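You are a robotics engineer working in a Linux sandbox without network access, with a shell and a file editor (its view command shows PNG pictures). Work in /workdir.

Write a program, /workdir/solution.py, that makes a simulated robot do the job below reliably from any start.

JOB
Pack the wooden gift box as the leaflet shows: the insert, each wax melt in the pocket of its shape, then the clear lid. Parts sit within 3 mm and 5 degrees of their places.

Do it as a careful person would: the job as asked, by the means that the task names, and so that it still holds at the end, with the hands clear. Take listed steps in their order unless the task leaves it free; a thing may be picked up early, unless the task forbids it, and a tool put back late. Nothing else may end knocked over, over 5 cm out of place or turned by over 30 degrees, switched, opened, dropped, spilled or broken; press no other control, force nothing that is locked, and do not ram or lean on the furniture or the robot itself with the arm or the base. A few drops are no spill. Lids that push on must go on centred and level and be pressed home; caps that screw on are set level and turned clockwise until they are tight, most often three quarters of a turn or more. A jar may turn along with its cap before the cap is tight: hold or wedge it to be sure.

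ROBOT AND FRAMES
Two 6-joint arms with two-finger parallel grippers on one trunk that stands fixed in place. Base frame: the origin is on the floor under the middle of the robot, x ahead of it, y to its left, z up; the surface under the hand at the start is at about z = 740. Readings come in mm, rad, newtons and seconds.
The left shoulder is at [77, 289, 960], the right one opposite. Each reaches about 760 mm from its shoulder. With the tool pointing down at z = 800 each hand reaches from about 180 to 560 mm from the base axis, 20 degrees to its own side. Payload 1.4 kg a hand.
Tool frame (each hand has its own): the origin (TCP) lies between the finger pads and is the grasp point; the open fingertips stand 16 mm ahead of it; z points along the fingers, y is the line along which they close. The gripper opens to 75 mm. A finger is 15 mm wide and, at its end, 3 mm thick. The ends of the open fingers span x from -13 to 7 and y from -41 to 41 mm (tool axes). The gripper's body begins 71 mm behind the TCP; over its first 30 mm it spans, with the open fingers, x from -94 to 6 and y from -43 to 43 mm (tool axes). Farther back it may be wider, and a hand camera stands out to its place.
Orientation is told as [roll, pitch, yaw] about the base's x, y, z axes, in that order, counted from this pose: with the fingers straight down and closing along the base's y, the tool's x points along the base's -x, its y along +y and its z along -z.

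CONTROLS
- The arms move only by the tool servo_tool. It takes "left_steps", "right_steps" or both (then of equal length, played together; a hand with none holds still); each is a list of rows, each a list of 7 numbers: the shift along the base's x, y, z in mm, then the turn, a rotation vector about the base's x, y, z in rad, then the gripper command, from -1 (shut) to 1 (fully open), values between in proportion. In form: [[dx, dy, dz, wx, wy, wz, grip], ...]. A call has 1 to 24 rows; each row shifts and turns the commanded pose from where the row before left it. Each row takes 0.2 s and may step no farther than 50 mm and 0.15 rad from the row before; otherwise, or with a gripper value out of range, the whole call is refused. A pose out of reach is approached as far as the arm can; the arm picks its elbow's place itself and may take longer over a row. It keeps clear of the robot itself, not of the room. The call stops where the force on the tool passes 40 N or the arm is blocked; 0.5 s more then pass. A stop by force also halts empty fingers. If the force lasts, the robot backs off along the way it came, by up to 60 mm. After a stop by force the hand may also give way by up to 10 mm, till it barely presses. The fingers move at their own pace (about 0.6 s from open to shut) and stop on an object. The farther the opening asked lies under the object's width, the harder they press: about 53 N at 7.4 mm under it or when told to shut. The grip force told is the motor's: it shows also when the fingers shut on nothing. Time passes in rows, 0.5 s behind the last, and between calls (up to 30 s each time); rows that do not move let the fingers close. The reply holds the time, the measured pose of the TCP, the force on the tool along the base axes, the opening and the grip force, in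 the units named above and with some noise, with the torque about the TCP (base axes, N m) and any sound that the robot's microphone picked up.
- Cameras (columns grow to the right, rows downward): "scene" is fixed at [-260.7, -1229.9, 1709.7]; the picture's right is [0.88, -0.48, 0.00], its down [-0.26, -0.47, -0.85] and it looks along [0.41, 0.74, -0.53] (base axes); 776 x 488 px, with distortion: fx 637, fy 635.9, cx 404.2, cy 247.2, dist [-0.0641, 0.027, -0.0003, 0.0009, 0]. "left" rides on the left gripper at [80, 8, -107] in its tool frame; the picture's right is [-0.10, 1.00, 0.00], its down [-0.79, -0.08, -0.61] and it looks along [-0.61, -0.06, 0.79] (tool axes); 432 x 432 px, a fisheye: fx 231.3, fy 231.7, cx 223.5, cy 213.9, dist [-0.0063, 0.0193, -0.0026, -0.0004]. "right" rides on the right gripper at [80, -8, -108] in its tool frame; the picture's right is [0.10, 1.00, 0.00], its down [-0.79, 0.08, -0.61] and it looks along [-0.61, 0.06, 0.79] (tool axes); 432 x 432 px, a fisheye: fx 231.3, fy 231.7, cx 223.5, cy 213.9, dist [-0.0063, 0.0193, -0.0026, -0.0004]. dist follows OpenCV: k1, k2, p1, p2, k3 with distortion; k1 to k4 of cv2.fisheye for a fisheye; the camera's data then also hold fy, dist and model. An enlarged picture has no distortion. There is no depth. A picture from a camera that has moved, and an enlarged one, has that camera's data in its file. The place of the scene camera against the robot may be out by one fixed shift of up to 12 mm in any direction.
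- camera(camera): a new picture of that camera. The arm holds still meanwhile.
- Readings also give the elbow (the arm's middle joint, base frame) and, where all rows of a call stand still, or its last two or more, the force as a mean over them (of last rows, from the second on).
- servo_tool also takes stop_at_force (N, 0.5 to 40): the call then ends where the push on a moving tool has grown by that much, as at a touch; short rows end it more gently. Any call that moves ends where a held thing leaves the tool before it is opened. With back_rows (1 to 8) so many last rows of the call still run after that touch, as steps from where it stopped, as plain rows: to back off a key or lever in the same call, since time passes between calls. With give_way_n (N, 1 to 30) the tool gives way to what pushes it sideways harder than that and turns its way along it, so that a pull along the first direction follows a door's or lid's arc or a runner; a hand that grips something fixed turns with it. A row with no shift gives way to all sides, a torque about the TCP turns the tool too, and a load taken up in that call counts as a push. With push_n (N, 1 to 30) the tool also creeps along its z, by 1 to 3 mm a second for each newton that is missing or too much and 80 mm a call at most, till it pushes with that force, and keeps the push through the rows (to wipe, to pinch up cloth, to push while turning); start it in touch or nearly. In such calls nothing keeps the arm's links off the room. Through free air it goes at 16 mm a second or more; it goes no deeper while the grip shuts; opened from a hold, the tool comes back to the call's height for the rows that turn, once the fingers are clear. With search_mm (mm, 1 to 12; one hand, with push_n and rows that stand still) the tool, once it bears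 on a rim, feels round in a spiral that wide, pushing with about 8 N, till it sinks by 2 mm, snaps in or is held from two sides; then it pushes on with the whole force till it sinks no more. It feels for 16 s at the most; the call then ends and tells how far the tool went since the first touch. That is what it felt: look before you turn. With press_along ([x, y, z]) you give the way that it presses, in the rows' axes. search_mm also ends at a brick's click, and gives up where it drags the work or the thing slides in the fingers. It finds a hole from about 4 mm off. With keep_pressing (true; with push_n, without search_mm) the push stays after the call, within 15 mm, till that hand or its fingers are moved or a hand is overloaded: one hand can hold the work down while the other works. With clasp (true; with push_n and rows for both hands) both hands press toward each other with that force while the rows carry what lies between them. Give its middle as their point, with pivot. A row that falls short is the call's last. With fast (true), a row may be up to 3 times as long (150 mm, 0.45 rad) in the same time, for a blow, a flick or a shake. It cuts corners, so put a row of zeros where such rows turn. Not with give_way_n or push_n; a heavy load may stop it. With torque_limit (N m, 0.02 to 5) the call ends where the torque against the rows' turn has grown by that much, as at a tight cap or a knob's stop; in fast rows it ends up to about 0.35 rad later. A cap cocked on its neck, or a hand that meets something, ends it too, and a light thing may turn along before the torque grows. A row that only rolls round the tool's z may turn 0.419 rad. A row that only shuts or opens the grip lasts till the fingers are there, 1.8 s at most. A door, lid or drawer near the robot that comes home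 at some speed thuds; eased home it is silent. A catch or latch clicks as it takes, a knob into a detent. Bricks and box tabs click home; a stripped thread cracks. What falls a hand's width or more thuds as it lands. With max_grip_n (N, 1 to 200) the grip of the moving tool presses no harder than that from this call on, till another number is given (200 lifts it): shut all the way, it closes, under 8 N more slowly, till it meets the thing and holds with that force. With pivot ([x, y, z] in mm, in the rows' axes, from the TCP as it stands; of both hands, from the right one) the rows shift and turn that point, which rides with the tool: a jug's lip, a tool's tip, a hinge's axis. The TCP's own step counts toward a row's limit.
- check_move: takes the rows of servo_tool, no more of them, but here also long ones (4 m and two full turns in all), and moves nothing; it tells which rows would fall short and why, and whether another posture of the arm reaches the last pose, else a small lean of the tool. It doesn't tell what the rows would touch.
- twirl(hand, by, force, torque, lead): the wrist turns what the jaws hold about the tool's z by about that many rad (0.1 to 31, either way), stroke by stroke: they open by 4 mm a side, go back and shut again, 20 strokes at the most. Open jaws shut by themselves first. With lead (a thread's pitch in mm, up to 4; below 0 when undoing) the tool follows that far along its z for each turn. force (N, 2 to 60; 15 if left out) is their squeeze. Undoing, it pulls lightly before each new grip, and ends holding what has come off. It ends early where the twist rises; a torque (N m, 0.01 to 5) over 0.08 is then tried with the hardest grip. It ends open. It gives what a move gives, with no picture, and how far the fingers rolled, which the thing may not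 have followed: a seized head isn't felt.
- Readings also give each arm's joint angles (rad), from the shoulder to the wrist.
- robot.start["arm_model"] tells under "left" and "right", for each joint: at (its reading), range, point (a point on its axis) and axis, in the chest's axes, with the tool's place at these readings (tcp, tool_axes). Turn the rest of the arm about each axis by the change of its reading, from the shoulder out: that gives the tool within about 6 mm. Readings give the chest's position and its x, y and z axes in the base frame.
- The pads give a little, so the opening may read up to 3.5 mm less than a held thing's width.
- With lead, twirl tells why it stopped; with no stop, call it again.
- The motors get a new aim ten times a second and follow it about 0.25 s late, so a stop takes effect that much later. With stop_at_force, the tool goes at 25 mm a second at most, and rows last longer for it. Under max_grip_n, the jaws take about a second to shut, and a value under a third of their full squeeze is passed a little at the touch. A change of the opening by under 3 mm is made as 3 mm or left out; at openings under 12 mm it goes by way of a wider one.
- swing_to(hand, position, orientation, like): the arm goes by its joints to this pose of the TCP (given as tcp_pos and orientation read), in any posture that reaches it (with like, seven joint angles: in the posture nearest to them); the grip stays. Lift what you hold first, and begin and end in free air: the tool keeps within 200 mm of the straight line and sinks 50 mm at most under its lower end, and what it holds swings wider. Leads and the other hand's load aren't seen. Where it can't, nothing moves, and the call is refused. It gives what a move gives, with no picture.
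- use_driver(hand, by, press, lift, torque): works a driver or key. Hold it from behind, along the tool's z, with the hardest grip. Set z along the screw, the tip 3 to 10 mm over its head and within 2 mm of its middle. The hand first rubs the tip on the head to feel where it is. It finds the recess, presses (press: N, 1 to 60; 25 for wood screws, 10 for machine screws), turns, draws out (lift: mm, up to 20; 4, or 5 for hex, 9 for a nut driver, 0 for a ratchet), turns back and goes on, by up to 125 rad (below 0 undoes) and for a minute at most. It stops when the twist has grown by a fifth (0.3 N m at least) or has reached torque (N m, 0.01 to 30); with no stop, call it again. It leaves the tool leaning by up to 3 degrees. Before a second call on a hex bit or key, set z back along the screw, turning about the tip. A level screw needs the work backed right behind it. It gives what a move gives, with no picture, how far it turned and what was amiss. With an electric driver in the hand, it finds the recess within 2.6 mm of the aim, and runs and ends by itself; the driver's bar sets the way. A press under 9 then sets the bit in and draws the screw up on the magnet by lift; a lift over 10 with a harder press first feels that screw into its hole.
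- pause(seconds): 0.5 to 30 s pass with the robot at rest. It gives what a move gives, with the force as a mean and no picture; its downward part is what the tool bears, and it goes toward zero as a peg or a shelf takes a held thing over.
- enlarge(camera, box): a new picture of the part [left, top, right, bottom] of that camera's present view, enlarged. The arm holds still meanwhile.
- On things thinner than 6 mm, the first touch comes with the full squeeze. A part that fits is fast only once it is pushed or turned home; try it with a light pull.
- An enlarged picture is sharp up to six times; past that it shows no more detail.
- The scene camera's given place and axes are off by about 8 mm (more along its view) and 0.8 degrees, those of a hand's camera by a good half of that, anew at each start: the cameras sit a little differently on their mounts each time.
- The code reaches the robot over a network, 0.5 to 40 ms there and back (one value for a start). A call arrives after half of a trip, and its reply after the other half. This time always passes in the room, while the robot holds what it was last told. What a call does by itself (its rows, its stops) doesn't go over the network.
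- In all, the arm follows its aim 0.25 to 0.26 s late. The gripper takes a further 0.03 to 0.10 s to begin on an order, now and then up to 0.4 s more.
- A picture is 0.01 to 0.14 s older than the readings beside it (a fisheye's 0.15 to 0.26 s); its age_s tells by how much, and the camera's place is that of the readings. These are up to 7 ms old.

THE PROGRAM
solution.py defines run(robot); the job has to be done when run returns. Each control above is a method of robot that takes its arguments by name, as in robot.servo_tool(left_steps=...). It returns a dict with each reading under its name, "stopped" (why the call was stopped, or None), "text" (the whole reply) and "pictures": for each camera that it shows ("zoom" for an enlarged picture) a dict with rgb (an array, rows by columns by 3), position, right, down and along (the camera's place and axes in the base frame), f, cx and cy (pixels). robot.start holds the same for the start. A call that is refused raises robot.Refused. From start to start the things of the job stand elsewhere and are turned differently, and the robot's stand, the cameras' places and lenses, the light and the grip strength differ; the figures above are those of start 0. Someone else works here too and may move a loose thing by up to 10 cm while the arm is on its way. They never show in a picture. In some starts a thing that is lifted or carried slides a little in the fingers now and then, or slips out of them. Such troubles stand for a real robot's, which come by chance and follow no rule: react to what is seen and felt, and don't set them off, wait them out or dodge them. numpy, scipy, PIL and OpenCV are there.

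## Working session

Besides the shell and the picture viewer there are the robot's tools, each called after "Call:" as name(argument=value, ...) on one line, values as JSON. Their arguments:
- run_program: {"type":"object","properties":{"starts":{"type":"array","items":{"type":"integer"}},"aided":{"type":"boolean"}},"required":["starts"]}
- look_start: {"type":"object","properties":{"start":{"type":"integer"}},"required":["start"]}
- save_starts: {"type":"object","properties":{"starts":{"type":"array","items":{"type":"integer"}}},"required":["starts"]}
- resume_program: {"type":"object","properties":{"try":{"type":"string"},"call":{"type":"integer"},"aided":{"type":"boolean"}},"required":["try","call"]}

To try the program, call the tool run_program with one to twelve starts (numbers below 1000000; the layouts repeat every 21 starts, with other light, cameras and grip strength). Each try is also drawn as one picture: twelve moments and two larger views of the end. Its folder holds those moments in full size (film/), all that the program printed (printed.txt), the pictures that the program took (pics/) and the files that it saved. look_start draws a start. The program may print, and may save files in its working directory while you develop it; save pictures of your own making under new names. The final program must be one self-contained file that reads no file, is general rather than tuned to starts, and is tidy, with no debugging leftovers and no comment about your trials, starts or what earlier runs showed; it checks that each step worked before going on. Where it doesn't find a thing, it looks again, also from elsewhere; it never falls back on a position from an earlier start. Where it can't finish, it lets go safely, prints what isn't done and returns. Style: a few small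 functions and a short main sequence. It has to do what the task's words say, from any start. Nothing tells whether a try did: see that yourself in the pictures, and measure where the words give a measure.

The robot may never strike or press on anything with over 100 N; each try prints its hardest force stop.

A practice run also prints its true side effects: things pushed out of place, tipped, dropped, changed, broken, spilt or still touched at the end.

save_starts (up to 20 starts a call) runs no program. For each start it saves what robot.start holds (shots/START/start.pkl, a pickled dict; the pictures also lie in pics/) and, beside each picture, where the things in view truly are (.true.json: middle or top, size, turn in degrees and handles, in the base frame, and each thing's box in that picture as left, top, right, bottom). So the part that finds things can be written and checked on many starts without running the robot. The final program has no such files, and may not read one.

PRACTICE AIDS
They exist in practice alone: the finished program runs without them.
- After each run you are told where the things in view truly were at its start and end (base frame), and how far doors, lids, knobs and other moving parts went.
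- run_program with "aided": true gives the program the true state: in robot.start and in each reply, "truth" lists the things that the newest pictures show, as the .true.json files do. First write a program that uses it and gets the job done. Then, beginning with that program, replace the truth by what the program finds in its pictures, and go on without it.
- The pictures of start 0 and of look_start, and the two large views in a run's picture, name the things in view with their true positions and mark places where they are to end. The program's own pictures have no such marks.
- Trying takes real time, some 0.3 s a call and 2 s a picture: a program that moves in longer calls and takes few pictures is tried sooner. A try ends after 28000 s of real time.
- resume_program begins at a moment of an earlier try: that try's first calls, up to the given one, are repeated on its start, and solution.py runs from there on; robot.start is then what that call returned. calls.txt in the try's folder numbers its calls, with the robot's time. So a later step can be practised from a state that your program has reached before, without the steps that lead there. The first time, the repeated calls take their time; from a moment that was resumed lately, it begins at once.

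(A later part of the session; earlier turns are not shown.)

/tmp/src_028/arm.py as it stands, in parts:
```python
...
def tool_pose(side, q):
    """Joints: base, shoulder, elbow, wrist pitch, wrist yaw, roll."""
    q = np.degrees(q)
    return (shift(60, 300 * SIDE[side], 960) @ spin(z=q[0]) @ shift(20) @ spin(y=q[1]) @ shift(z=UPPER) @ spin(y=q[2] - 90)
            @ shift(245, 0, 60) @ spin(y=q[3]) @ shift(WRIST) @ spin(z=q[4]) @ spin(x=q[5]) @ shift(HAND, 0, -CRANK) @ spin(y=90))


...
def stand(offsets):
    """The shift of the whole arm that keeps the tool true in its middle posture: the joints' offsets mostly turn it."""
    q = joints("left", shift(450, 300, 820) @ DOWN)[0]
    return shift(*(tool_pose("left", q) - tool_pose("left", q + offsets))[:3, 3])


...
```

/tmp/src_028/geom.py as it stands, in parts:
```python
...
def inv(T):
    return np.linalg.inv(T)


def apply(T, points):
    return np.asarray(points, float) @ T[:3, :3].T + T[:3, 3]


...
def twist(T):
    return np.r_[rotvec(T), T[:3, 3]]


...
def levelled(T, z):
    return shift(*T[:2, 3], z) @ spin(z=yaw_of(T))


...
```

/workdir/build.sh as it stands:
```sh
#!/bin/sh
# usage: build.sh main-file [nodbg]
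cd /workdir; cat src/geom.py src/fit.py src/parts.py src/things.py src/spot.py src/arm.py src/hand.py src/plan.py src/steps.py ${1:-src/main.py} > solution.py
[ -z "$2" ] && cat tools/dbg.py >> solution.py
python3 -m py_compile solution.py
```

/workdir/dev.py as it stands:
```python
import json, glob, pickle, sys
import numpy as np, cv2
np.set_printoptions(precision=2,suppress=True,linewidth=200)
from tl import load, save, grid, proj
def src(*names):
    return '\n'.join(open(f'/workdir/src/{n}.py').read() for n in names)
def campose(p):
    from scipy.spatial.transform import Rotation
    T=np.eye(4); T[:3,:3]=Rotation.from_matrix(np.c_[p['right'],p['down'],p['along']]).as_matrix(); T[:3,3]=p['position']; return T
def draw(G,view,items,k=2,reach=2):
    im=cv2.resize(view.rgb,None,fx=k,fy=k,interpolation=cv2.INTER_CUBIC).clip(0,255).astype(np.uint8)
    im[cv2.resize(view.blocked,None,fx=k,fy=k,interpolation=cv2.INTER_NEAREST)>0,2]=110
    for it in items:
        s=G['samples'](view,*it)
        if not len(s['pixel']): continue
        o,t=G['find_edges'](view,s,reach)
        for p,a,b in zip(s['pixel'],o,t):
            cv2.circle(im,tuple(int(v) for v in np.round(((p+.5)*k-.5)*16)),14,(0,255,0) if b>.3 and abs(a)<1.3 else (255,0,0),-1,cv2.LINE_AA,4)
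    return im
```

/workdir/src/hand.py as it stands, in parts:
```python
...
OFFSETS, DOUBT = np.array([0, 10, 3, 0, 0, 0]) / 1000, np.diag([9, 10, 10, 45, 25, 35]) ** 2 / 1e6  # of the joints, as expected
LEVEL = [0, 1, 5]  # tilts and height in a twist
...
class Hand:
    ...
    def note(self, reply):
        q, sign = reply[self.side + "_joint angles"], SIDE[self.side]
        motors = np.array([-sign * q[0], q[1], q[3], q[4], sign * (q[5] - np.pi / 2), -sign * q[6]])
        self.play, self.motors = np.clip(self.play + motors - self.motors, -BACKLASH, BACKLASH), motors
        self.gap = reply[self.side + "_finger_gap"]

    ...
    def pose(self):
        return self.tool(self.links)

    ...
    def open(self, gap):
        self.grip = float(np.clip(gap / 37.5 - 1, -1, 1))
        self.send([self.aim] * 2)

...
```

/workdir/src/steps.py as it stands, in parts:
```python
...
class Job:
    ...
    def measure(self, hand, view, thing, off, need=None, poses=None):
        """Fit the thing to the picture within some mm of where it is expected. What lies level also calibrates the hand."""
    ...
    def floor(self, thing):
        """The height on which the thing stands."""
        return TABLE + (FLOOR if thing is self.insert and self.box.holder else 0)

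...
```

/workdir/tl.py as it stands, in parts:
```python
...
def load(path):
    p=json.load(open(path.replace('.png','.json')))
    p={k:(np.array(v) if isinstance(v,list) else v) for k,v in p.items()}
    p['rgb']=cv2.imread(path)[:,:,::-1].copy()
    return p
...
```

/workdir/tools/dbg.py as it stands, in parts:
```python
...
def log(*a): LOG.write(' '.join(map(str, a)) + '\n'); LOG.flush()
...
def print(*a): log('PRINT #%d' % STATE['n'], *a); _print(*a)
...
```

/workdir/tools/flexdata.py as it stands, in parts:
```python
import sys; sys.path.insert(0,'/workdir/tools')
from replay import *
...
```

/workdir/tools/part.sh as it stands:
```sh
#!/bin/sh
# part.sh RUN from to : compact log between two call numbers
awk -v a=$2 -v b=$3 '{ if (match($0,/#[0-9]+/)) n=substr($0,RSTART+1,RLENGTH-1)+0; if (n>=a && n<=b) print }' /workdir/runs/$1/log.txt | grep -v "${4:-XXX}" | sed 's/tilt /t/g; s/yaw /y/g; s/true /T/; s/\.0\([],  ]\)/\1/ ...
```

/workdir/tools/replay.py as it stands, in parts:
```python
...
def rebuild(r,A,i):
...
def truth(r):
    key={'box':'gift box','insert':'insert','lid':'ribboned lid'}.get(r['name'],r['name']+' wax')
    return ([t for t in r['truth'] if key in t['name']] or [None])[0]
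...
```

```bash
cd /workdir && cat > tools/flexfit.py <<'E'
import sys; sys.path.insert(0,'/workdir/tools')
from replay import *
D=sum([pickle.load(open(f,'rb')) for f in sys.argv[1:]],[])
np.set_printoptions(precision=2,suppress=True,linewidth=200)
def lever(side,q,p):   # d(height of tool point p)/dq, negated = gravity torque
    z=lambda q: apply(tool_pose(side,q),p)[2]
    return np.array([(z(q)-z(q+d))/1e-4 for d in np.eye(6)*1e-4])/100
rows=[]
for d in D:
    f=lambda dq,o=np.zeros(6): stand(o)@tool_pose(d['side'],d['q']+dq+o)@d['rel']
    def res(T): return twist(inv(levelled(T,d['floor']))@T)[LEVEL]
    r0=res(f(np.zeros(6)))
    Jo=np.array([(res(f(np.zeros(6),e))-r0)/1e-4 for e in np.eye(6)*1e-4]).T
    Jq=np.array([(res(f(e))-r0)/1e-4 for e in np.eye(6)*1e-4]).T
    W=np.linalg.cholesky(inv(d['left'][np.ix_(LEVEL,LEVEL)]+np.diag([0.006,0.006,1])**2)).T
    own=lever(d['side'],d['q'],(-20,0,-90)); z6=np.zeros(6)
    ld={k:(lever(d['side'],d['q'],d['load'][1]) if d['load'] and d['load'][0]==k else z6) for k in('insert','lid')}
    rows.append(dict(key=(d['run'],d['side']),r0=r0,Jo=Jo,Jq=Jq,W=W,own=own,ld=ld,d=d))
keys=sorted({r['key'] for r in rows})
def solve(feat,label,show=False):
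    F=[feat(r) for r in rows]; m=F[0].shape[1]; n=6*len(keys)+m; A=[];b=[]
    for r,f in zip(rows,F):
        a=np.zeros((3,n)); k=keys.index(r['key']); a[:,6*k:6*k+6]=r['Jo']; a[:,n-m:]=f; A.append(r['W']@a); b.append(-r['W']@r['r0'])
    P=np.diag(np.r_[np.tile(1/np.sqrt(np.diag(DOUBT))/1.3,len(keys)),np.ones(m)/0.1])
    A=np.concatenate(A);b=np.concatenate(b); w=np.ones(len(b))
    for _ in range(6):
        x=np.linalg.lstsq(np.r_[A*w[:,None],P],np.r_[b*w,np.zeros(n)],rcond=None)[0]; e=A@x-b; w=1/np.sqrt(1+(e/2.5)**2)
    E=np.array([np.linalg.solve(r['W'],v) for r,v in zip(rows,e.reshape(-1,3))]); tilt=np.degrees(np.hypot(E[:,0],E[:,1]))
    print(label,'rms %.2f'%np.sqrt((e**2).mean()),'tilt',np.percentile(tilt,[50,90,99,100]),'z',np.percentile(abs(E[:,2]),[50,90,99]),'k',x[n-m:]*1000)
    if show:
        print(' offsets mean',x[:n-m].reshape(-1,6).mean(0)*1000,'std',x[:n-m].reshape(-1,6).std(0)*1000)
        for k in np.argsort(-tilt)[:8]: d=rows[k]['d']; print('  ',d['run'],d['n'],d['side'],d['name'],d['load'] and d['load'][0],d['q'],np.degrees(E[k,:2]),E[k,2].round(1))
    return x
solve(lambda r: np.zeros((3,1)),'none',True)
solve(lambda r: (r['Jq']*r['own'])[:,1:],'own')
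solve(lambda r: (r['Jq']*r['ld']['insert'])[:,1:],'insert')
solve(lambda r: np.c_[(r['Jq']*r['own'])[:,1:],(r['Jq']*r['ld']['insert'])[:,1:],(r['Jq']*r['ld']['lid'])[:,1:]],'all',True)
solve(lambda r: (r['Jq']*r['d']['q']),'gain',True)
E
python3 tools/flexfit.py /tmp/fx1.pkl /tmp/fx2.pkl
```

```text
none rms 0.93 tilt [0.34 0.75 1.3  2.56] z [0.86 1.99 3.92] k [-0.]
 offsets mean [ -0.    10.99   0.89 -13.05   2.56  -9.61] std [ 0.    9.26  6.62 45.24 23.44 27.02]
   027_start10 72 right box insert [ 0.69  0.96  1.16  0.65 -0.24  0.63] [2.54 0.29] 5.2
   027_start4 67 right box insert [ 0.62  1.09  0.83  0.86 -0.27  0.68] [2.03 0.1 ] 4.1
   030_start22 63 right box insert [ 0.54  1.02  1.03  0.92 -0.1   0.51] [1.59 0.02] 2.0
   027_start4 71 right box insert [ 0.63  1.11  0.85  0.77 -0.26  0.63] [1.49 0.18] 2.4
   028_start13 53 right box insert [ 0.62  1.15  0.84  0.81 -0.25  0.62] [1.13 0.88] 3.2
   030_start31 83 right box insert [ 0.67  1.06  0.95  0.88 -0.18  0.62] [1.39 0.14] 2.7
   028_start12 706 right lid None [ 0.03  0.65  1.47  0.84 -0.    0.06] [0.82 1.11] -0.9
   028_start13 55 right box insert [ 0.62  1.15  0.84  0.77 -0.25  0.62] [-1.02 -0.83] -2.2
own rms 0.87 tilt [0.32 0.73 1.28 2.5 ] z [0.78 1.88 3.45] k [ 0.98 -3.64 14.8  -3.26 95.77]
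insert rms 0.93 tilt [0.33 0.73 1.31 2.43] z [0.87 1.95 3.77] k [ 0.26 -0.92  2.14  8.37 -1.5 ]
all rms 0.86 tilt [0.31 0.7  1.29 2.32] z [0.77 1.81 3.5 ] k [  0.95  -3.5   14.95  -6.14  79.63  -0.48   1.65  -3.3    9.96  -8.12  -2.45   8.2  -12.41   0.93   1.8 ]
 offsets mean [ -0.     9.93   3.3  -15.     2.45  -9.3 ] std [ 0.    9.41  6.54 44.34 24.   26.32]
   027_start10 72 right box insert [ 0.69  0.96  1.16  0.65 -0.24  0.63] [2.28 0.43] 4.7
   027_start4 67 right box insert [ 0.62  1.09  0.83  0.86 -0.27  0.68] [1.87 0.33] 3.8
   028_start13 53 right box insert [ 0.62  1.15  0.84  0.81 -0.25  0.62] [0.97 1.13] 2.9
   030_start22 63 right box insert [ 0.54  1.02  1.03  0.92 -0.1   0.51] [1.45 0.22] 1.8
   027_start4 71 right box insert [ 0.63  1.11  0.85  0.77 -0.26  0.63] [1.31 0.38] 2.1
   028_start13 55 right box insert [ 0.62  1.15  0.84  0.77 -0.25  0.62] [-1.2  -0.61] -2.5
   028_start12 601 right lid None [ 0.05  0.58  1.71  0.43 -0.02  0.08] [0.4  1.28] -2.1
   030_start31 83 right box insert [ 0.67  1.06  0.95  0.88 -0.18  0.62] [1.25 0.34] 2.4
gain rms 0.83 tilt [0.3  0.7  1.21 2.48] z [0.75 1.8  3.41] k [ -0.     3.31  -7.42 -11.08   1.69  -2.15]
 offsets mean [-0.    0.05  1.03 11.01  2.42 -8.9 ] std [ 0.    9.69  6.47 43.76 23.85 26.74]
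   027_start10 72 right box insert [ 0.69  0.96  1.16  0.65 -0.24  0.63] [2.47 0.19] 5.3
   027_start4 67 right box insert [ 0.62  1.09  0.83  0.86 -0.27  0.68] [2.08 0.06] 3.9
   030_start22 63 right box insert [ 0.54  1.02  1.03  0.92 -0.1   0.51] [ 1.57 -0.01] 1.9
   027_start4 71 right box insert [ 0.63  1.11  0.85  0.77 -0.26  0.63] [1.49 0.12] 2.2
   028_start13 53 right box insert [ 0.62  1.15  0.84  0.81 -0.25  0.62] [1.13 0.82] 3.1
   030_start31 83 right box insert [ 0.67  1.06  0.95  0.88 -0.18  0.62] [1.39 0.03] 2.6
   028_start13 55 right box insert [ 0.62  1.15  0.84  0.77 -0.25  0.62] [-1.04 -0.9 ] -2.3
   028_start12 601 right lid None [ 0.05  0.58  1.71  0.43 -0.02  0.08] [0.42 1.13] -1.6
```

```bash
cd /workdir && cat >> tools/flexfit.py <<'E'
x=solve(lambda r: np.zeros((3,1)),'none')
for key in (('028_start14','right'),('030_start23','right')):
    k=keys.index(key); o=x[6*k:6*k+6]; print(key,o*1000)
    for r in rows:
        if r['key']==key and r['d']['n']<200: d=r['d']; e=r['r0']+r['Jo']@o; print('  ',d['n'],d['name'],d['load'] and d['load'][0],d['q'],'f%.2f'%d['f'],(e*[57,57,1]).round(1),'sig',(np.sqrt(np.diag(d['left']))[LEVEL]*[57,57,1]).round(1))
E
python3 tools/flexfit.py /tmp/fx1.pkl /tmp/fx2.pkl | sed -n '/^(.028/,$p'; tools/part.sh 028_start14 18 108 'swoop\|settle' | cut -c1-100 | head -40
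```

```text
('028_start14', 'right') [  0.    -6.8   18.94 -38.79  35.47  -7.79]
   30 insert None [ 0.06  1.    1.07  1.08  0.73 -1.63] f0.80 [ 0.3 -0.1  0.1] sig [0.2 0.2 0.2]
   36 insert None [ 0.07  1.08  1.04  1.07  0.7  -1.61] f0.77 [ 0.3  0.  -0.7] sig [0.2 0.2 0.2]
   53 insert None [ 0.08  0.94  1.3   0.89  0.7  -1.47] f0.79 [ 0.4 -0.1 -1.9] sig [0.2 0.2 0.2]
   58 insert None [ 0.05  0.93  1.28  0.91  0.81 -1.52] f0.79 [ 0.4 -0.  -0.4] sig [0.2 0.2 0.2]
   60 insert None [ 0.05  0.98  1.3   0.85  0.81 -1.51] f0.78 [ 0.4 -0.3  0.6] sig [0.2 0.1 0.2]
   66 insert None [ 0.05  1.01  1.32  0.79  0.81 -1.5 ] f0.82 [ 0.2  0.  -1.4] sig [0.2 0.1 0.2]
   72 insert None [ 0.05  1.03  1.27  0.84  0.81 -1.54] f0.82 [ 0.6  0.  -0.7] sig [0.2 0.2 0.2]
   83 box insert [ 0.82  1.24  0.68  0.66 -0.59  0.57] f0.85 [ 0.3 -0.5  2.4] sig [0.3 0.5 0.4]
   105 box insert [ 0.82  1.27  0.64  0.68 -0.6   0.58] f0.84 [0.2 0.  2.1] sig [0.4 0.5 0.4]
   132 insert None [ 0.05  0.91  1.4   0.87  0.81 -1.55] f0.80 [ 0.3  0.2 -2.5] sig [0.2 0.1 0.2]
   143 insert None [ 0.05  0.92  1.44  0.8   0.81 -1.54] f0.80 [ 0.4 -0.5 -0.6] sig [0.2 0.2 0.2]
   145 insert None [ 0.05  0.96  1.42  0.77  0.81 -1.55] f0.79 [ 0.2  0.2 -1.6] sig [0.2 0.1 0.2]
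   151 insert None [ 0.05  0.94  1.45  0.73  0.81 -1.51] f0.80 [ 0.2  0.1 -1.5] sig [0.2 0.1 0.2]
   173 insert None [ 0.61  1.25  0.73  1.31 -0.88  1.65] f0.75 [ 0.2  0.2 -1.4] sig [0.2 0.1 0.2]
   180 insert None [ 0.38  0.59  1.54  0.67 -0.18  0.31] f0.92 [ 0.2  0.3 -1. ] sig [0.2 0.1 0.3]
('030_start23', 'right') [  0.     9.42   6.49 -29.67 -42.25   3.56]
   30 insert None [ 0.09  0.86  1.37  0.74  0.77 -1.37] f0.78 [ 0.4  0.5 -3.1] sig [0.2 0.2 0.2]
   33 insert None [ 0.08  0.86  1.51  0.6   0.81 -1.29] f0.77 [ 0.4 -0.5  0.2] sig [0.2 0.1 0.2]
   39 insert None [ 0.08  0.9   1.52  0.54  0.81 -1.31] f0.80 [ 0.3  0.  -1.2] sig [0.2 0.1 0.2]
   54 box insert [ 0.79  1.17  0.8   0.59 -0.42  0.53] f0.80 [-0.  -0.   1.2] sig [0.5 0.6 0.5]
   64 insert None [ 0.55  0.49  2.24 -0.27 -0.31  0.37] f0.82 [ 0.1 -0.  -0.1] sig [0.2 0.2 0.3]
 #18 drop ok 0.99(4) f1276 [428.4 87.4 739.4] y6.2 t0.1 T[427, 92] z740 y6 t0
SURVEY #18 lost ['star', 'heart'] left [ 0. 9.6 -2.3 -39. 46.3 24. ]
 #21 star ok 0.86(9) f1409 [348.5 125. 739.1] y38.7 t0.2 T[347, 131] z740 y-105 t0
 #22 heart ok 0.93(4) f1454 [ 393.1 -195.9 740.1] y28.8 t0 T[390, -188] z740 y29 t0
SURVEY #22 lost [] left [ 0. 19.1 -2.9 -40.7 47.1 18.9]
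 plan right width 31 lean 42 head 96>0 
PICK #22 t20 right insert 
 #30 insert ok 0.81(9) f230 [ 562.6 -145. 739.5] y5.7 t0.1 T[564, -147] z740 y6 t0
 #36 insert ok 0.75(7) f230 [ 560.7 -145.1 739. ] y5.8 t0.1 T[564, -147] z740 y6 t0
 #41 insert ok 0.80(7) f230 [ 562.2 -145.4 738.9] y5.5 t0.1 T[564, -147] z740 y6 t0
 shut gap 30 45.2
 #44 insert ok 0.75(7) f230 [ 558.1 -147.6 754.1] y5.1 t1 T[560, -147] z753 y6 t1
 plan right width 30 lean 42 head 95>90 via [ 549.3 -147.2 740. ] y0 t0.0
PUT_DOWN #44 t58 right insert 
 #48 insert ok 0.70(9) f230 [ 547.6 -145.7 770.8] y0.4 t0.5 T[549, -147] z768 y1 t1
 #53 insert ok 0.79(9) f230 [ 550.6 -146.1 738.9] y-0.4 t0.3 T[553, -147] z740 y0 t0
 plan right width 31 lean 48 head 90>0 
PICK #53 t72 right insert 
 #58 insert ok 0.79(9) f230 [ 550.5 -146.2 740.1] y-0.7 t0.1 T[553, -147] z740 y0 t0
 #60 insert ok 0.78(7) f230 [ 551.3 -146.3 740.4] y-0.3 t0.1 T[553, -147] z740 y0 t0
 #64 insert ok 0.83(7) f230 [ 549.1 -146.4 738.9] y-1.1 t0.2 T[553, -147] z740 y0 t0
 #66 insert ok 0.83(7) f230 [ 549.9 -146.7 739.3] y-0 t0.1 T[553, -147] z740 y0 t0
 #72 insert ok 0.80(7) f230 [ 550.1 -145.4 739.7] y-0.7 t0.2 T[553, -147] z740 y0 t0
 shut gap 29.8 45.3
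 #76 insert ok 0.68(7) f230 [ 547.3 -146.8 756.7] y-1 t0.9 T[550, -147] z756 y0 t1
 plan right width 30 lean 48 head 89>0 
PUT_IN #76 t103 right insert 
 #83 insert ok 0.70(7) f230 [565.4 70.5 797. ] y-89 t1.3 T[573, 64] z777 y-87 t6
 #83 box FAIL 0.52(9) f230 [569.3 72.8 740.2] y-89.7 t0.2 T[568, 75] z740 y-90 t0
 #84 box FAIL 0.58(9) f230 [569.3 72.8 740.2] y-89.7 t0.2 T[568, 75] z740 y-90 t0
 #85 box FAIL 0.55(9) f230 [569.3 72.8 740.2] y-89.7 t0.2 T[568, 75] z740 y-90 t0
 #86 box FAIL 0.60(9) f230 [569.3 72.8 740.2] y-89.7 t0.2 T[568, 75] z740 y-90 t0
PRINT #86 the box isn't where it was
RECOVER #86 t123
 #97 box ok 0.98(4) f281 [570.4 72.3 740. ] y-90.2 t0.1 T[568, 75] z740 y-90 t0
SURVEY #97 lost [] left [ 0. 18.9 -3.3 -43.4 49. 24.3]
 plan right width 30 lean 0 head 15>-0 
PUT_IN #97 t150 right insert 
 #105 insert ok 0.70(7) f230 [566. 68.1 791.8] y-90.1 t1.8 T[573, 62] z772 y-89 t6
 #105 box FAIL 0.56(9) f230 [570.4 72.3 740. ] y-90.2 t0.1 T[568, 75] z740 y-90 t0
```

```bash
cd /workdir && cat > tools/caldata.py <<'E'
"""caldata.py OUT RUN..: prior-free level measurements, in order, with travel marks"""
import sys; sys.path.insert(0,'/workdir/tools')
from replay import *
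out=[]
for d in sorted(sum([glob.glob(f'/workdir/runs/{a}*') for a in sys.argv[2:]],[])):
    A=pickle.load(open(d+'/rec.pkl','rb')); seen=set()
    for i,r in enumerate(A):
        if r['n']>260: break
        if 'found' not in r or r['held'] or max(r['found'])<0.4: continue
        t0=truth(r)
        if not t0 or t0['tilt']>0.5 or (r['name']=='box' and A[i-1]['name']=='insert' and not A[i-1].get('held') and r['n']>45): continue
        job,h,v,t=rebuild(r,A,i); h.doubt=DOUBT*2; t.loose=False
        if t0['foot_top_z'][0] not in(740,746) or abs(job.floor(t)-t0['foot_top_z'][0])>1: continue
        cam=v.camera.copy()
        if r['ok']: t.local=cam@inv(r['after'])@r['pose']
        job.measure(h,v,t,4 if r['ok'] and max(r['found'])>0.7 else 20,need=2); f,T,left=L['r']
        if f<0.7: continue
        out.append(dict(run=d.split('/')[-1],n=r['n'],side=r['side'],q=r['motors']-r['play'],rel=r['mount']@inv(cam)@T,left=left,floor=job.floor(t),name=r['name'],f=f,truth=t0))
pickle.dump(out,open(sys.argv[1],'wb')); print(len(out))
E
(python3 tools/caldata.py /tmp/cd1.pkl 028 027_start4 027_start10 & python3 tools/caldata.py /tmp/cd2.pkl 030; wait)
cat > tools/calsim.py <<'E'
import sys; sys.path.insert(0,'/workdir/tools')
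from replay import *
D=sum([pickle.load(open(f,'rb')) for f in sys.argv[1:]],[])
np.set_printoptions(precision=2,suppress=True,linewidth=200)
for d in D:
    f=lambda x: stand(x[:6])@tool_pose(d['side'],d['q']+x[:6])@pose((0,0,x[9]),x[6:9])@d['rel']
    def res(T): return twist(inv(levelled(T,d['floor']))@T)[LEVEL]
    d['r0']=res(f(np.zeros(10))); d['J']=np.array([(res(f(e))-d['r0'])/1e-4 for e in np.eye(10)*1e-4]).T
def sim(step=(2,)*6,mix=0.03,R=(6,1),mount=(0,0),show=False):
    P0=np.diag(np.r_[np.diag(DOUBT),[(mount[0]/1000)**2]*3,mount[1]**2]); S={}; big=[];small=[]
    Q=np.diag(np.r_[step,0,0,0,0]/1000)**2; Rm=np.diag([R[0]/1000,R[0]/1000,R[1]])**2
    for d in D:
        key=d['run'],d['side']; x,P,q=S.get(key,(np.r_[OFFSETS,0,0,0,0],P0,None))
        jump=q is None or np.abs(q-d['q']).max()>0.25
        if jump: P=(1-mix)*P+mix*P0
        P=P+Q; J=d['J']; e=d['r0']+J@x; M=d['left'][np.ix_(LEVEL,LEVEL)]; C=J@P@J.T+Rm+M
        if q is not None and d['name'] in('box','insert','lid'): (big if jump else small).append([np.degrees(np.hypot(*e[:2])),abs(e[2]),np.sqrt(e@inv(C)@e),0.5*(e@inv(C)@e+np.log(np.linalg.det(C*[[1e4],[1e4],[1]])))])
        K=P@J.T@inv(C); S[key]=x-K@e,P-K@C@K.T,d['q']
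    big,small=np.array(big),np.array(small)
    print(step,mix,R,mount,'| jump tilt',np.percentile(big[:,0],[50,90,100]),'z',np.percentile(big[:,1],[90,100]),'mah',np.percentile(big[:,2],[50,90,100]),'nll %.2f'%big[:,3].mean(),'| same mah',np.percentile(small[:,2],[50,99]),'nll %.2f'%small[:,3].mean())
sim()
sim(mix=0.15); sim(R=(6,2)); sim(step=(1,3.5,3,2,1,1)); sim(step=(1,3.5,3,4,1,1)); sim(mount=(8,0)); sim(mount=(8,2)); sim(mount=(8,2),mix=0.1); sim(mount=(8,2),R=(4,1),step=(1,2,2,2,1,1)); sim(mount=(8,4),R=(4,1),step=(1,2,2,2,1,1));sim(mount=(8,4),R=(3,0.7),step=(1,1,1,1,1,1),mix=0.06)
E
python3 tools/calsim.py /tmp/cd1.pkl /tmp/cd2.pkl
```

```text
491
491
(2, 2, 2, 2, 2, 2) 0.03 (6, 1) (0, 0) | jump tilt [0.75 1.42 3.33] z [3.69 7.34] mah [1.32 2.4  3.17] nll 2.02 | same mah [0.8  2.52] nll 0.83
(2, 2, 2, 2, 2, 2) 0.15 (6, 1) (0, 0) | jump tilt [0.76 1.66 3.33] z [3.74 7.34] mah [1.04 1.98 2.55] nll 2.41 | same mah [0.77 2.55] nll 0.83
(2, 2, 2, 2, 2, 2) 0.03 (6, 2) (0, 0) | jump tilt [0.68 1.36 2.65] z [3.6  6.14] mah [1.1  1.84 2.87] nll 2.09 | same mah [0.64 1.82] nll 1.17
(1, 3.5, 3, 2, 1, 1) 0.03 (6, 1) (0, 0) | jump tilt [0.75 1.45 3.21] z [3.87 7.47] mah [1.26 2.43 3.08] nll 2.03 | same mah [0.75 2.32] nll 0.85
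(1, 3.5, 3, 4, 1, 1) 0.03 (6, 1) (0, 0) | jump tilt [0.75 1.45 3.23] z [3.9  7.44] mah [1.23 2.38 2.97] nll 2.05 | same mah [0.73 2.22] nll 0.90
(2, 2, 2, 2, 2, 2) 0.03 (6, 1) (8, 0) | jump tilt [0.68 1.43 3.36] z [3.47 6.86] mah [1.18 2.11 3.06] nll 1.93 | same mah [0.72 2.28] nll 0.76
(2, 2, 2, 2, 2, 2) 0.03 (6, 1) (8, 2) | jump tilt [0.62 1.14 2.73] z [3.52 6.75] mah [1.07 1.92 3.03] nll 1.88 | same mah [0.65 2.26] nll 0.74
(2, 2, 2, 2, 2, 2) 0.1 (6, 1) (8, 2) | jump tilt [0.63 1.22 2.74] z [3.73 6.63] mah [0.87 1.57 2.23] nll 2.22 | same mah [0.63 2.31] nll 0.75
(1, 2, 2, 2, 1, 1) 0.03 (4, 1) (8, 2) | jump tilt [0.61 1.16 2.73] z [3.51 6.84] mah [1.19 2.1  3.28] nll 1.74 | same mah [0.73 2.34] nll 0.35
(1, 2, 2, 2, 1, 1) 0.03 (4, 1) (8, 4) | jump tilt [0.61 1.13 2.7 ] z [3.52 6.83] mah [1.1  2.02 3.22] nll 1.79 | same mah [0.71 2.29] nll 0.35
(1, 1, 1, 1, 1, 1) 0.06 (3, 0.7) (8, 4) | jump tilt [0.59 1.2  2.62] z [3.39 6.54] mah [1.07 1.9  2.66] nll 1.87 | same mah [0.9  3.23] nll 0.06
```

```bash
cd /workdir && tail -12 runs/030_start25/log.txt | cut -c1-130; tail -8 runs/030_start25/calls.txt; ls runs/030_start25/film
```

```text
  #371 insert ok 0.78(7) f230 [559.8 -27.4 747.2] yaw -91.4 tilt 0.1 true [554.0, -26.0] z746.0 yaw -91.0 tilt 0
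  misfit 4.0 18.6 20.0 [-1.3 -2.9 19.3] [0.3 0.1 0.4]
    swoop [0 0 0 0 0 0] 21.0 did [  0  49 -19   0  -2   0] off 0.7
  #373 lid ok 0.96(2) f230 [559.4 -27.  744.9] yaw 88.8 tilt 1.6 true [557.0, -27.0] z746.0 yaw -91.0 tilt 1
  #373 insert ok 0.70(7) f230 [558.  -27.6 744.6] yaw -91.1 tilt 0.0 true [555.0, -27.0] z746.0 yaw -91.0 tilt 0
  misfit 0.3 -1.4 3.7 [-0.2 -0.1  1.1] [ 1.4  0.4 -0.1]
LEAVE #373 t562 left lid
  #375 lid ok 0.89(7) f230 [560.7 -28.  744.6] yaw 88.4 tilt 0.9 true [557.0, -27.0] z746.0 yaw -91.0 tilt 0
  #375 insert ok 0.70(7) f230 [559.7 -28.5 745. ] yaw -91.2 tilt 0.2 true [555.0, -27.0] z746.0 yaw -91.0 tilt 0
  misfit 1.1 -2.5 1.6 [ 0.1  0.3 -0.4] [ 0.9  0.5 -0.3]
  travel l [3.4 2.  5.1] stretch 339
END calls 380 sim 578 cpu 71
373 561.8 s camera
374 563.6 s servo_tool
375 563.6 s camera
376 566.8 s servo_tool
377 569.0 s servo_tool
378 570.7 s servo_tool
379 574.8 s servo_tool
380 577.5 s servo_tool
00_0s.png
01_28s.png
02_53s.png
03_90s.png
04_115s.png
05_150s.png
06_191s.png
07_240s.png
08_300s.png
09_393s.png
10_490s.png
11_578s.png
```

View /workdir/runs/030_start25/film.png

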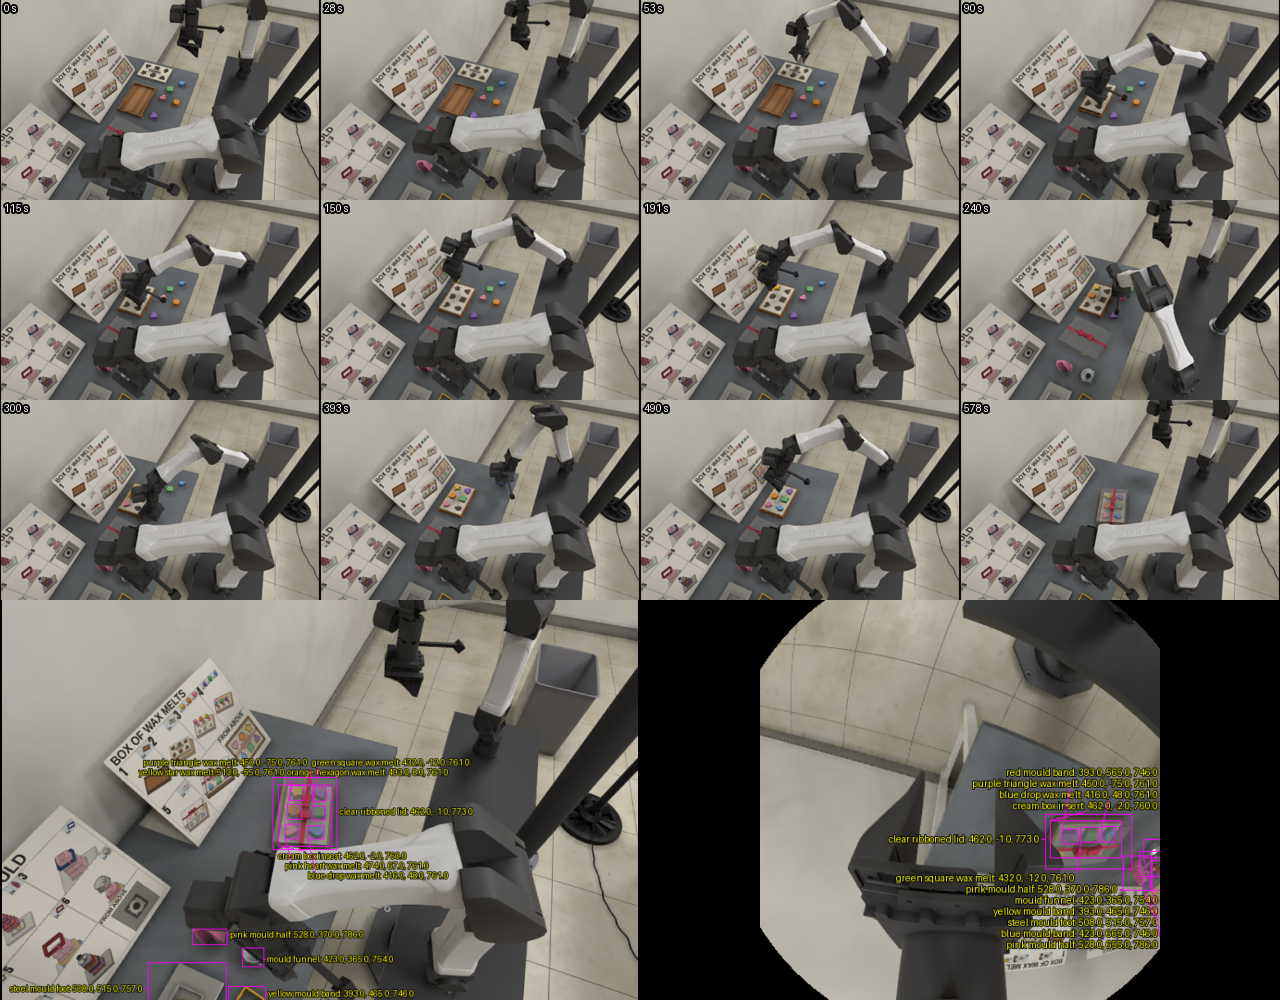

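```bash
cd /workdir && cat > /tmp/e2.py <<'E'


def run(robot):
    import pickle
    r = [r for r in pickle.load(open('/workdir/runs/030_start25/rec.pkl', 'rb')) if r['n'] == 375 and 'offsets' in r][-1]
    robot.start = pickle.load(open('/workdir/shots/4/start.pkl', 'rb'))
    job = Job(robot); h = job.hands[0]; h.grip = 30 / 37.5 - 1
    h.offsets = r['offsets']; h.stand = stand(h.offsets)
    def report(tag):
        p = robot.camera(camera='left'); h.note(p)
        log(tag, h.pose[:3, 3], h.motors, h.gap, [(t['centre'], t['yaw'], t['tilt']) for t in p['truth'] if 'lid' in t['name']], p['left_wrist_force'])
        return p
    log('before', r['hand'][:3, 3], r['motors'])
    report('at start')
E
./build.sh /tmp/e2.py
```

```text
(no output)
```

Call:
resume_program(try="030_start25", call=377, aided=true)

```text
start 25: the program ran to its end; ended at 569 s after 1 calls; force stops 0; side effects: mb lid is still touched; picture: runs/031_start25/film.png
truly, at the start (base frame, mm): cream box insert middle [560.0, -256.0, 754.0], turned -1.0 degrees; pink heart wax melt middle [433.0, -77.0, 751.0], turned -119.0 degrees; orange hexagon wax melt middle [356.0, -74.0, 751.0], turned 60.0 degrees; yellow star wax melt middle [340.0, 120.0, 751.0], turned -105.0 degrees; blue drop wax melt middle [367.0, -220.0, 751.0], turned 124.0 degrees; green square wax melt middle [421.0, -151.0, 751.0], turned -76.0 degrees; purple triangle wax melt middle [439.0, 44.0, 751.0], turned -153.0 degrees; clear ribboned lid middle [512.0, 210.0, 767.0], turned -7.0 degrees; yellow mould band middle [393.0, 465.0, 746.0], turned -99.0 degrees; mould funnel middle [423.0, 365.0, 754.0], turned -80.0 degrees; red mould band middle [393.0, 565.0, 746.0], turned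 -85.0 degrees; pink mould half middle [528.0, 370.0, 786.0], turned -70.0 degrees; steel mould foot middle [508.0, 515.0, 757.0], turned -90.0 degrees; blue mould band middle [423.0, 665.0, 746.0], turned -78.0 degrees; pink mould half middle [528.0, 655.0, 786.0], turned 75.0 degrees; wooden gift box middle [568.0, -25.0, 749.0], turned -90.0 degrees
truly, at the end (base frame, mm): cream box insert middle [497.0, -10.0, 760.0], turned -80.0 degrees; pink heart wax melt middle [516.0, 57.0, 761.0], turned -81.0 degrees; orange hexagon wax melt middle [528.0, -4.0, 761.0], turned 39.0 degrees; yellow star wax melt middle [540.0, -68.0, 761.0], turned -152.0 degrees; blue drop wax melt middle [457.0, 46.0, 761.0], turned -80.0 degrees; green square wax melt middle [466.0, -15.0, 761.0], turned -78.0 degrees; purple triangle wax melt middle [475.0, -80.0, 761.0], turned 160.0 degrees; clear ribboned lid middle [496.0, -8.0, 773.0], turned -80.0 degrees; wooden gift box middle [498.0, -9.0, 749.0], turned -80.0 degrees; leaflet middle [782.0, -25.0, 873.0], turned -90.0 degrees; pink mould half middle [528.0, 370.0, 786.0], turned -70.0 degrees; mould funnel middle [423.0, 365.0, 754.0], turned -80.0 degrees
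Traceback (most recent call last):
  File "solution.py", line 1391, in run
    try: _run(Spy(robot))
         ~~~~^^^^^^^^^^^^
  File "solution.py", line 1317, in run
    report('at start')
    ~~~~~~^^^^^^^^^^^^
  File "solution.py", line 1313, in report
    p = robot.camera(camera='left'); h.note(p)
                                     ~~~~~~^^^
  File "solution.py", line 689, in note
    q, sign = reply[self.side + "_joint angles"], SIDE[self.side]
              ~~~~~^^^^^^^^^^^^^^^^^^^^^^^^^^^^^
KeyError: 'left_joint angles'
```

```bash
cd /workdir && cat runs/031*/log.txt; ls runs/031*/pics
```

```text
before [560.7 -18.6 800.2] [-0.4  1.3  0.5  1.  -0.7  1.1]
Traceback (most recent call last):
  File "solution.py", line 1391, in run
    try: _run(Spy(robot))
         ~~~~^^^^^^^^^^^^
  File "solution.py", line 1317, in run
    report('at start')
    ~~~~~~^^^^^^^^^^^^
  File "solution.py", line 1313, in report
    p = robot.camera(camera='left'); h.note(p)
                                     ~~~~~~^^^
  File "solution.py", line 689, in note
    q, sign = reply[self.side + "_joint angles"], SIDE[self.side]
              ~~~~~^^^^^^^^^^^^^^^^^^^^^^^^^^^^^
KeyError: 'left_joint angles'

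PRINT #1 Traceback (most recent call last):
  File "solution.py", line 1391, in run
    try: _run(Spy(robot))
         ~~~~^^^^^^^^^^^^
  File "solution.py", line 1317, in run
    report('at start')
    ~~~~~~^^^^^^^^^^^^
  File "solution.py", line 1313, in report
    p = robot.camera(camera='left'); h.note(p)
                                     ~~~~~~^^^
  File "solution.py", line 689, in note
    q, sign = reply[self.side + "_joint angles"], SIDE[self.side]
              ~~~~~^^^^^^^^^^^^^^^^^^^^^^^^^^^^^
KeyError: 'left_joint angles'

END calls 1 sim 0 cpu 0
423_left.json
423_left.png
```

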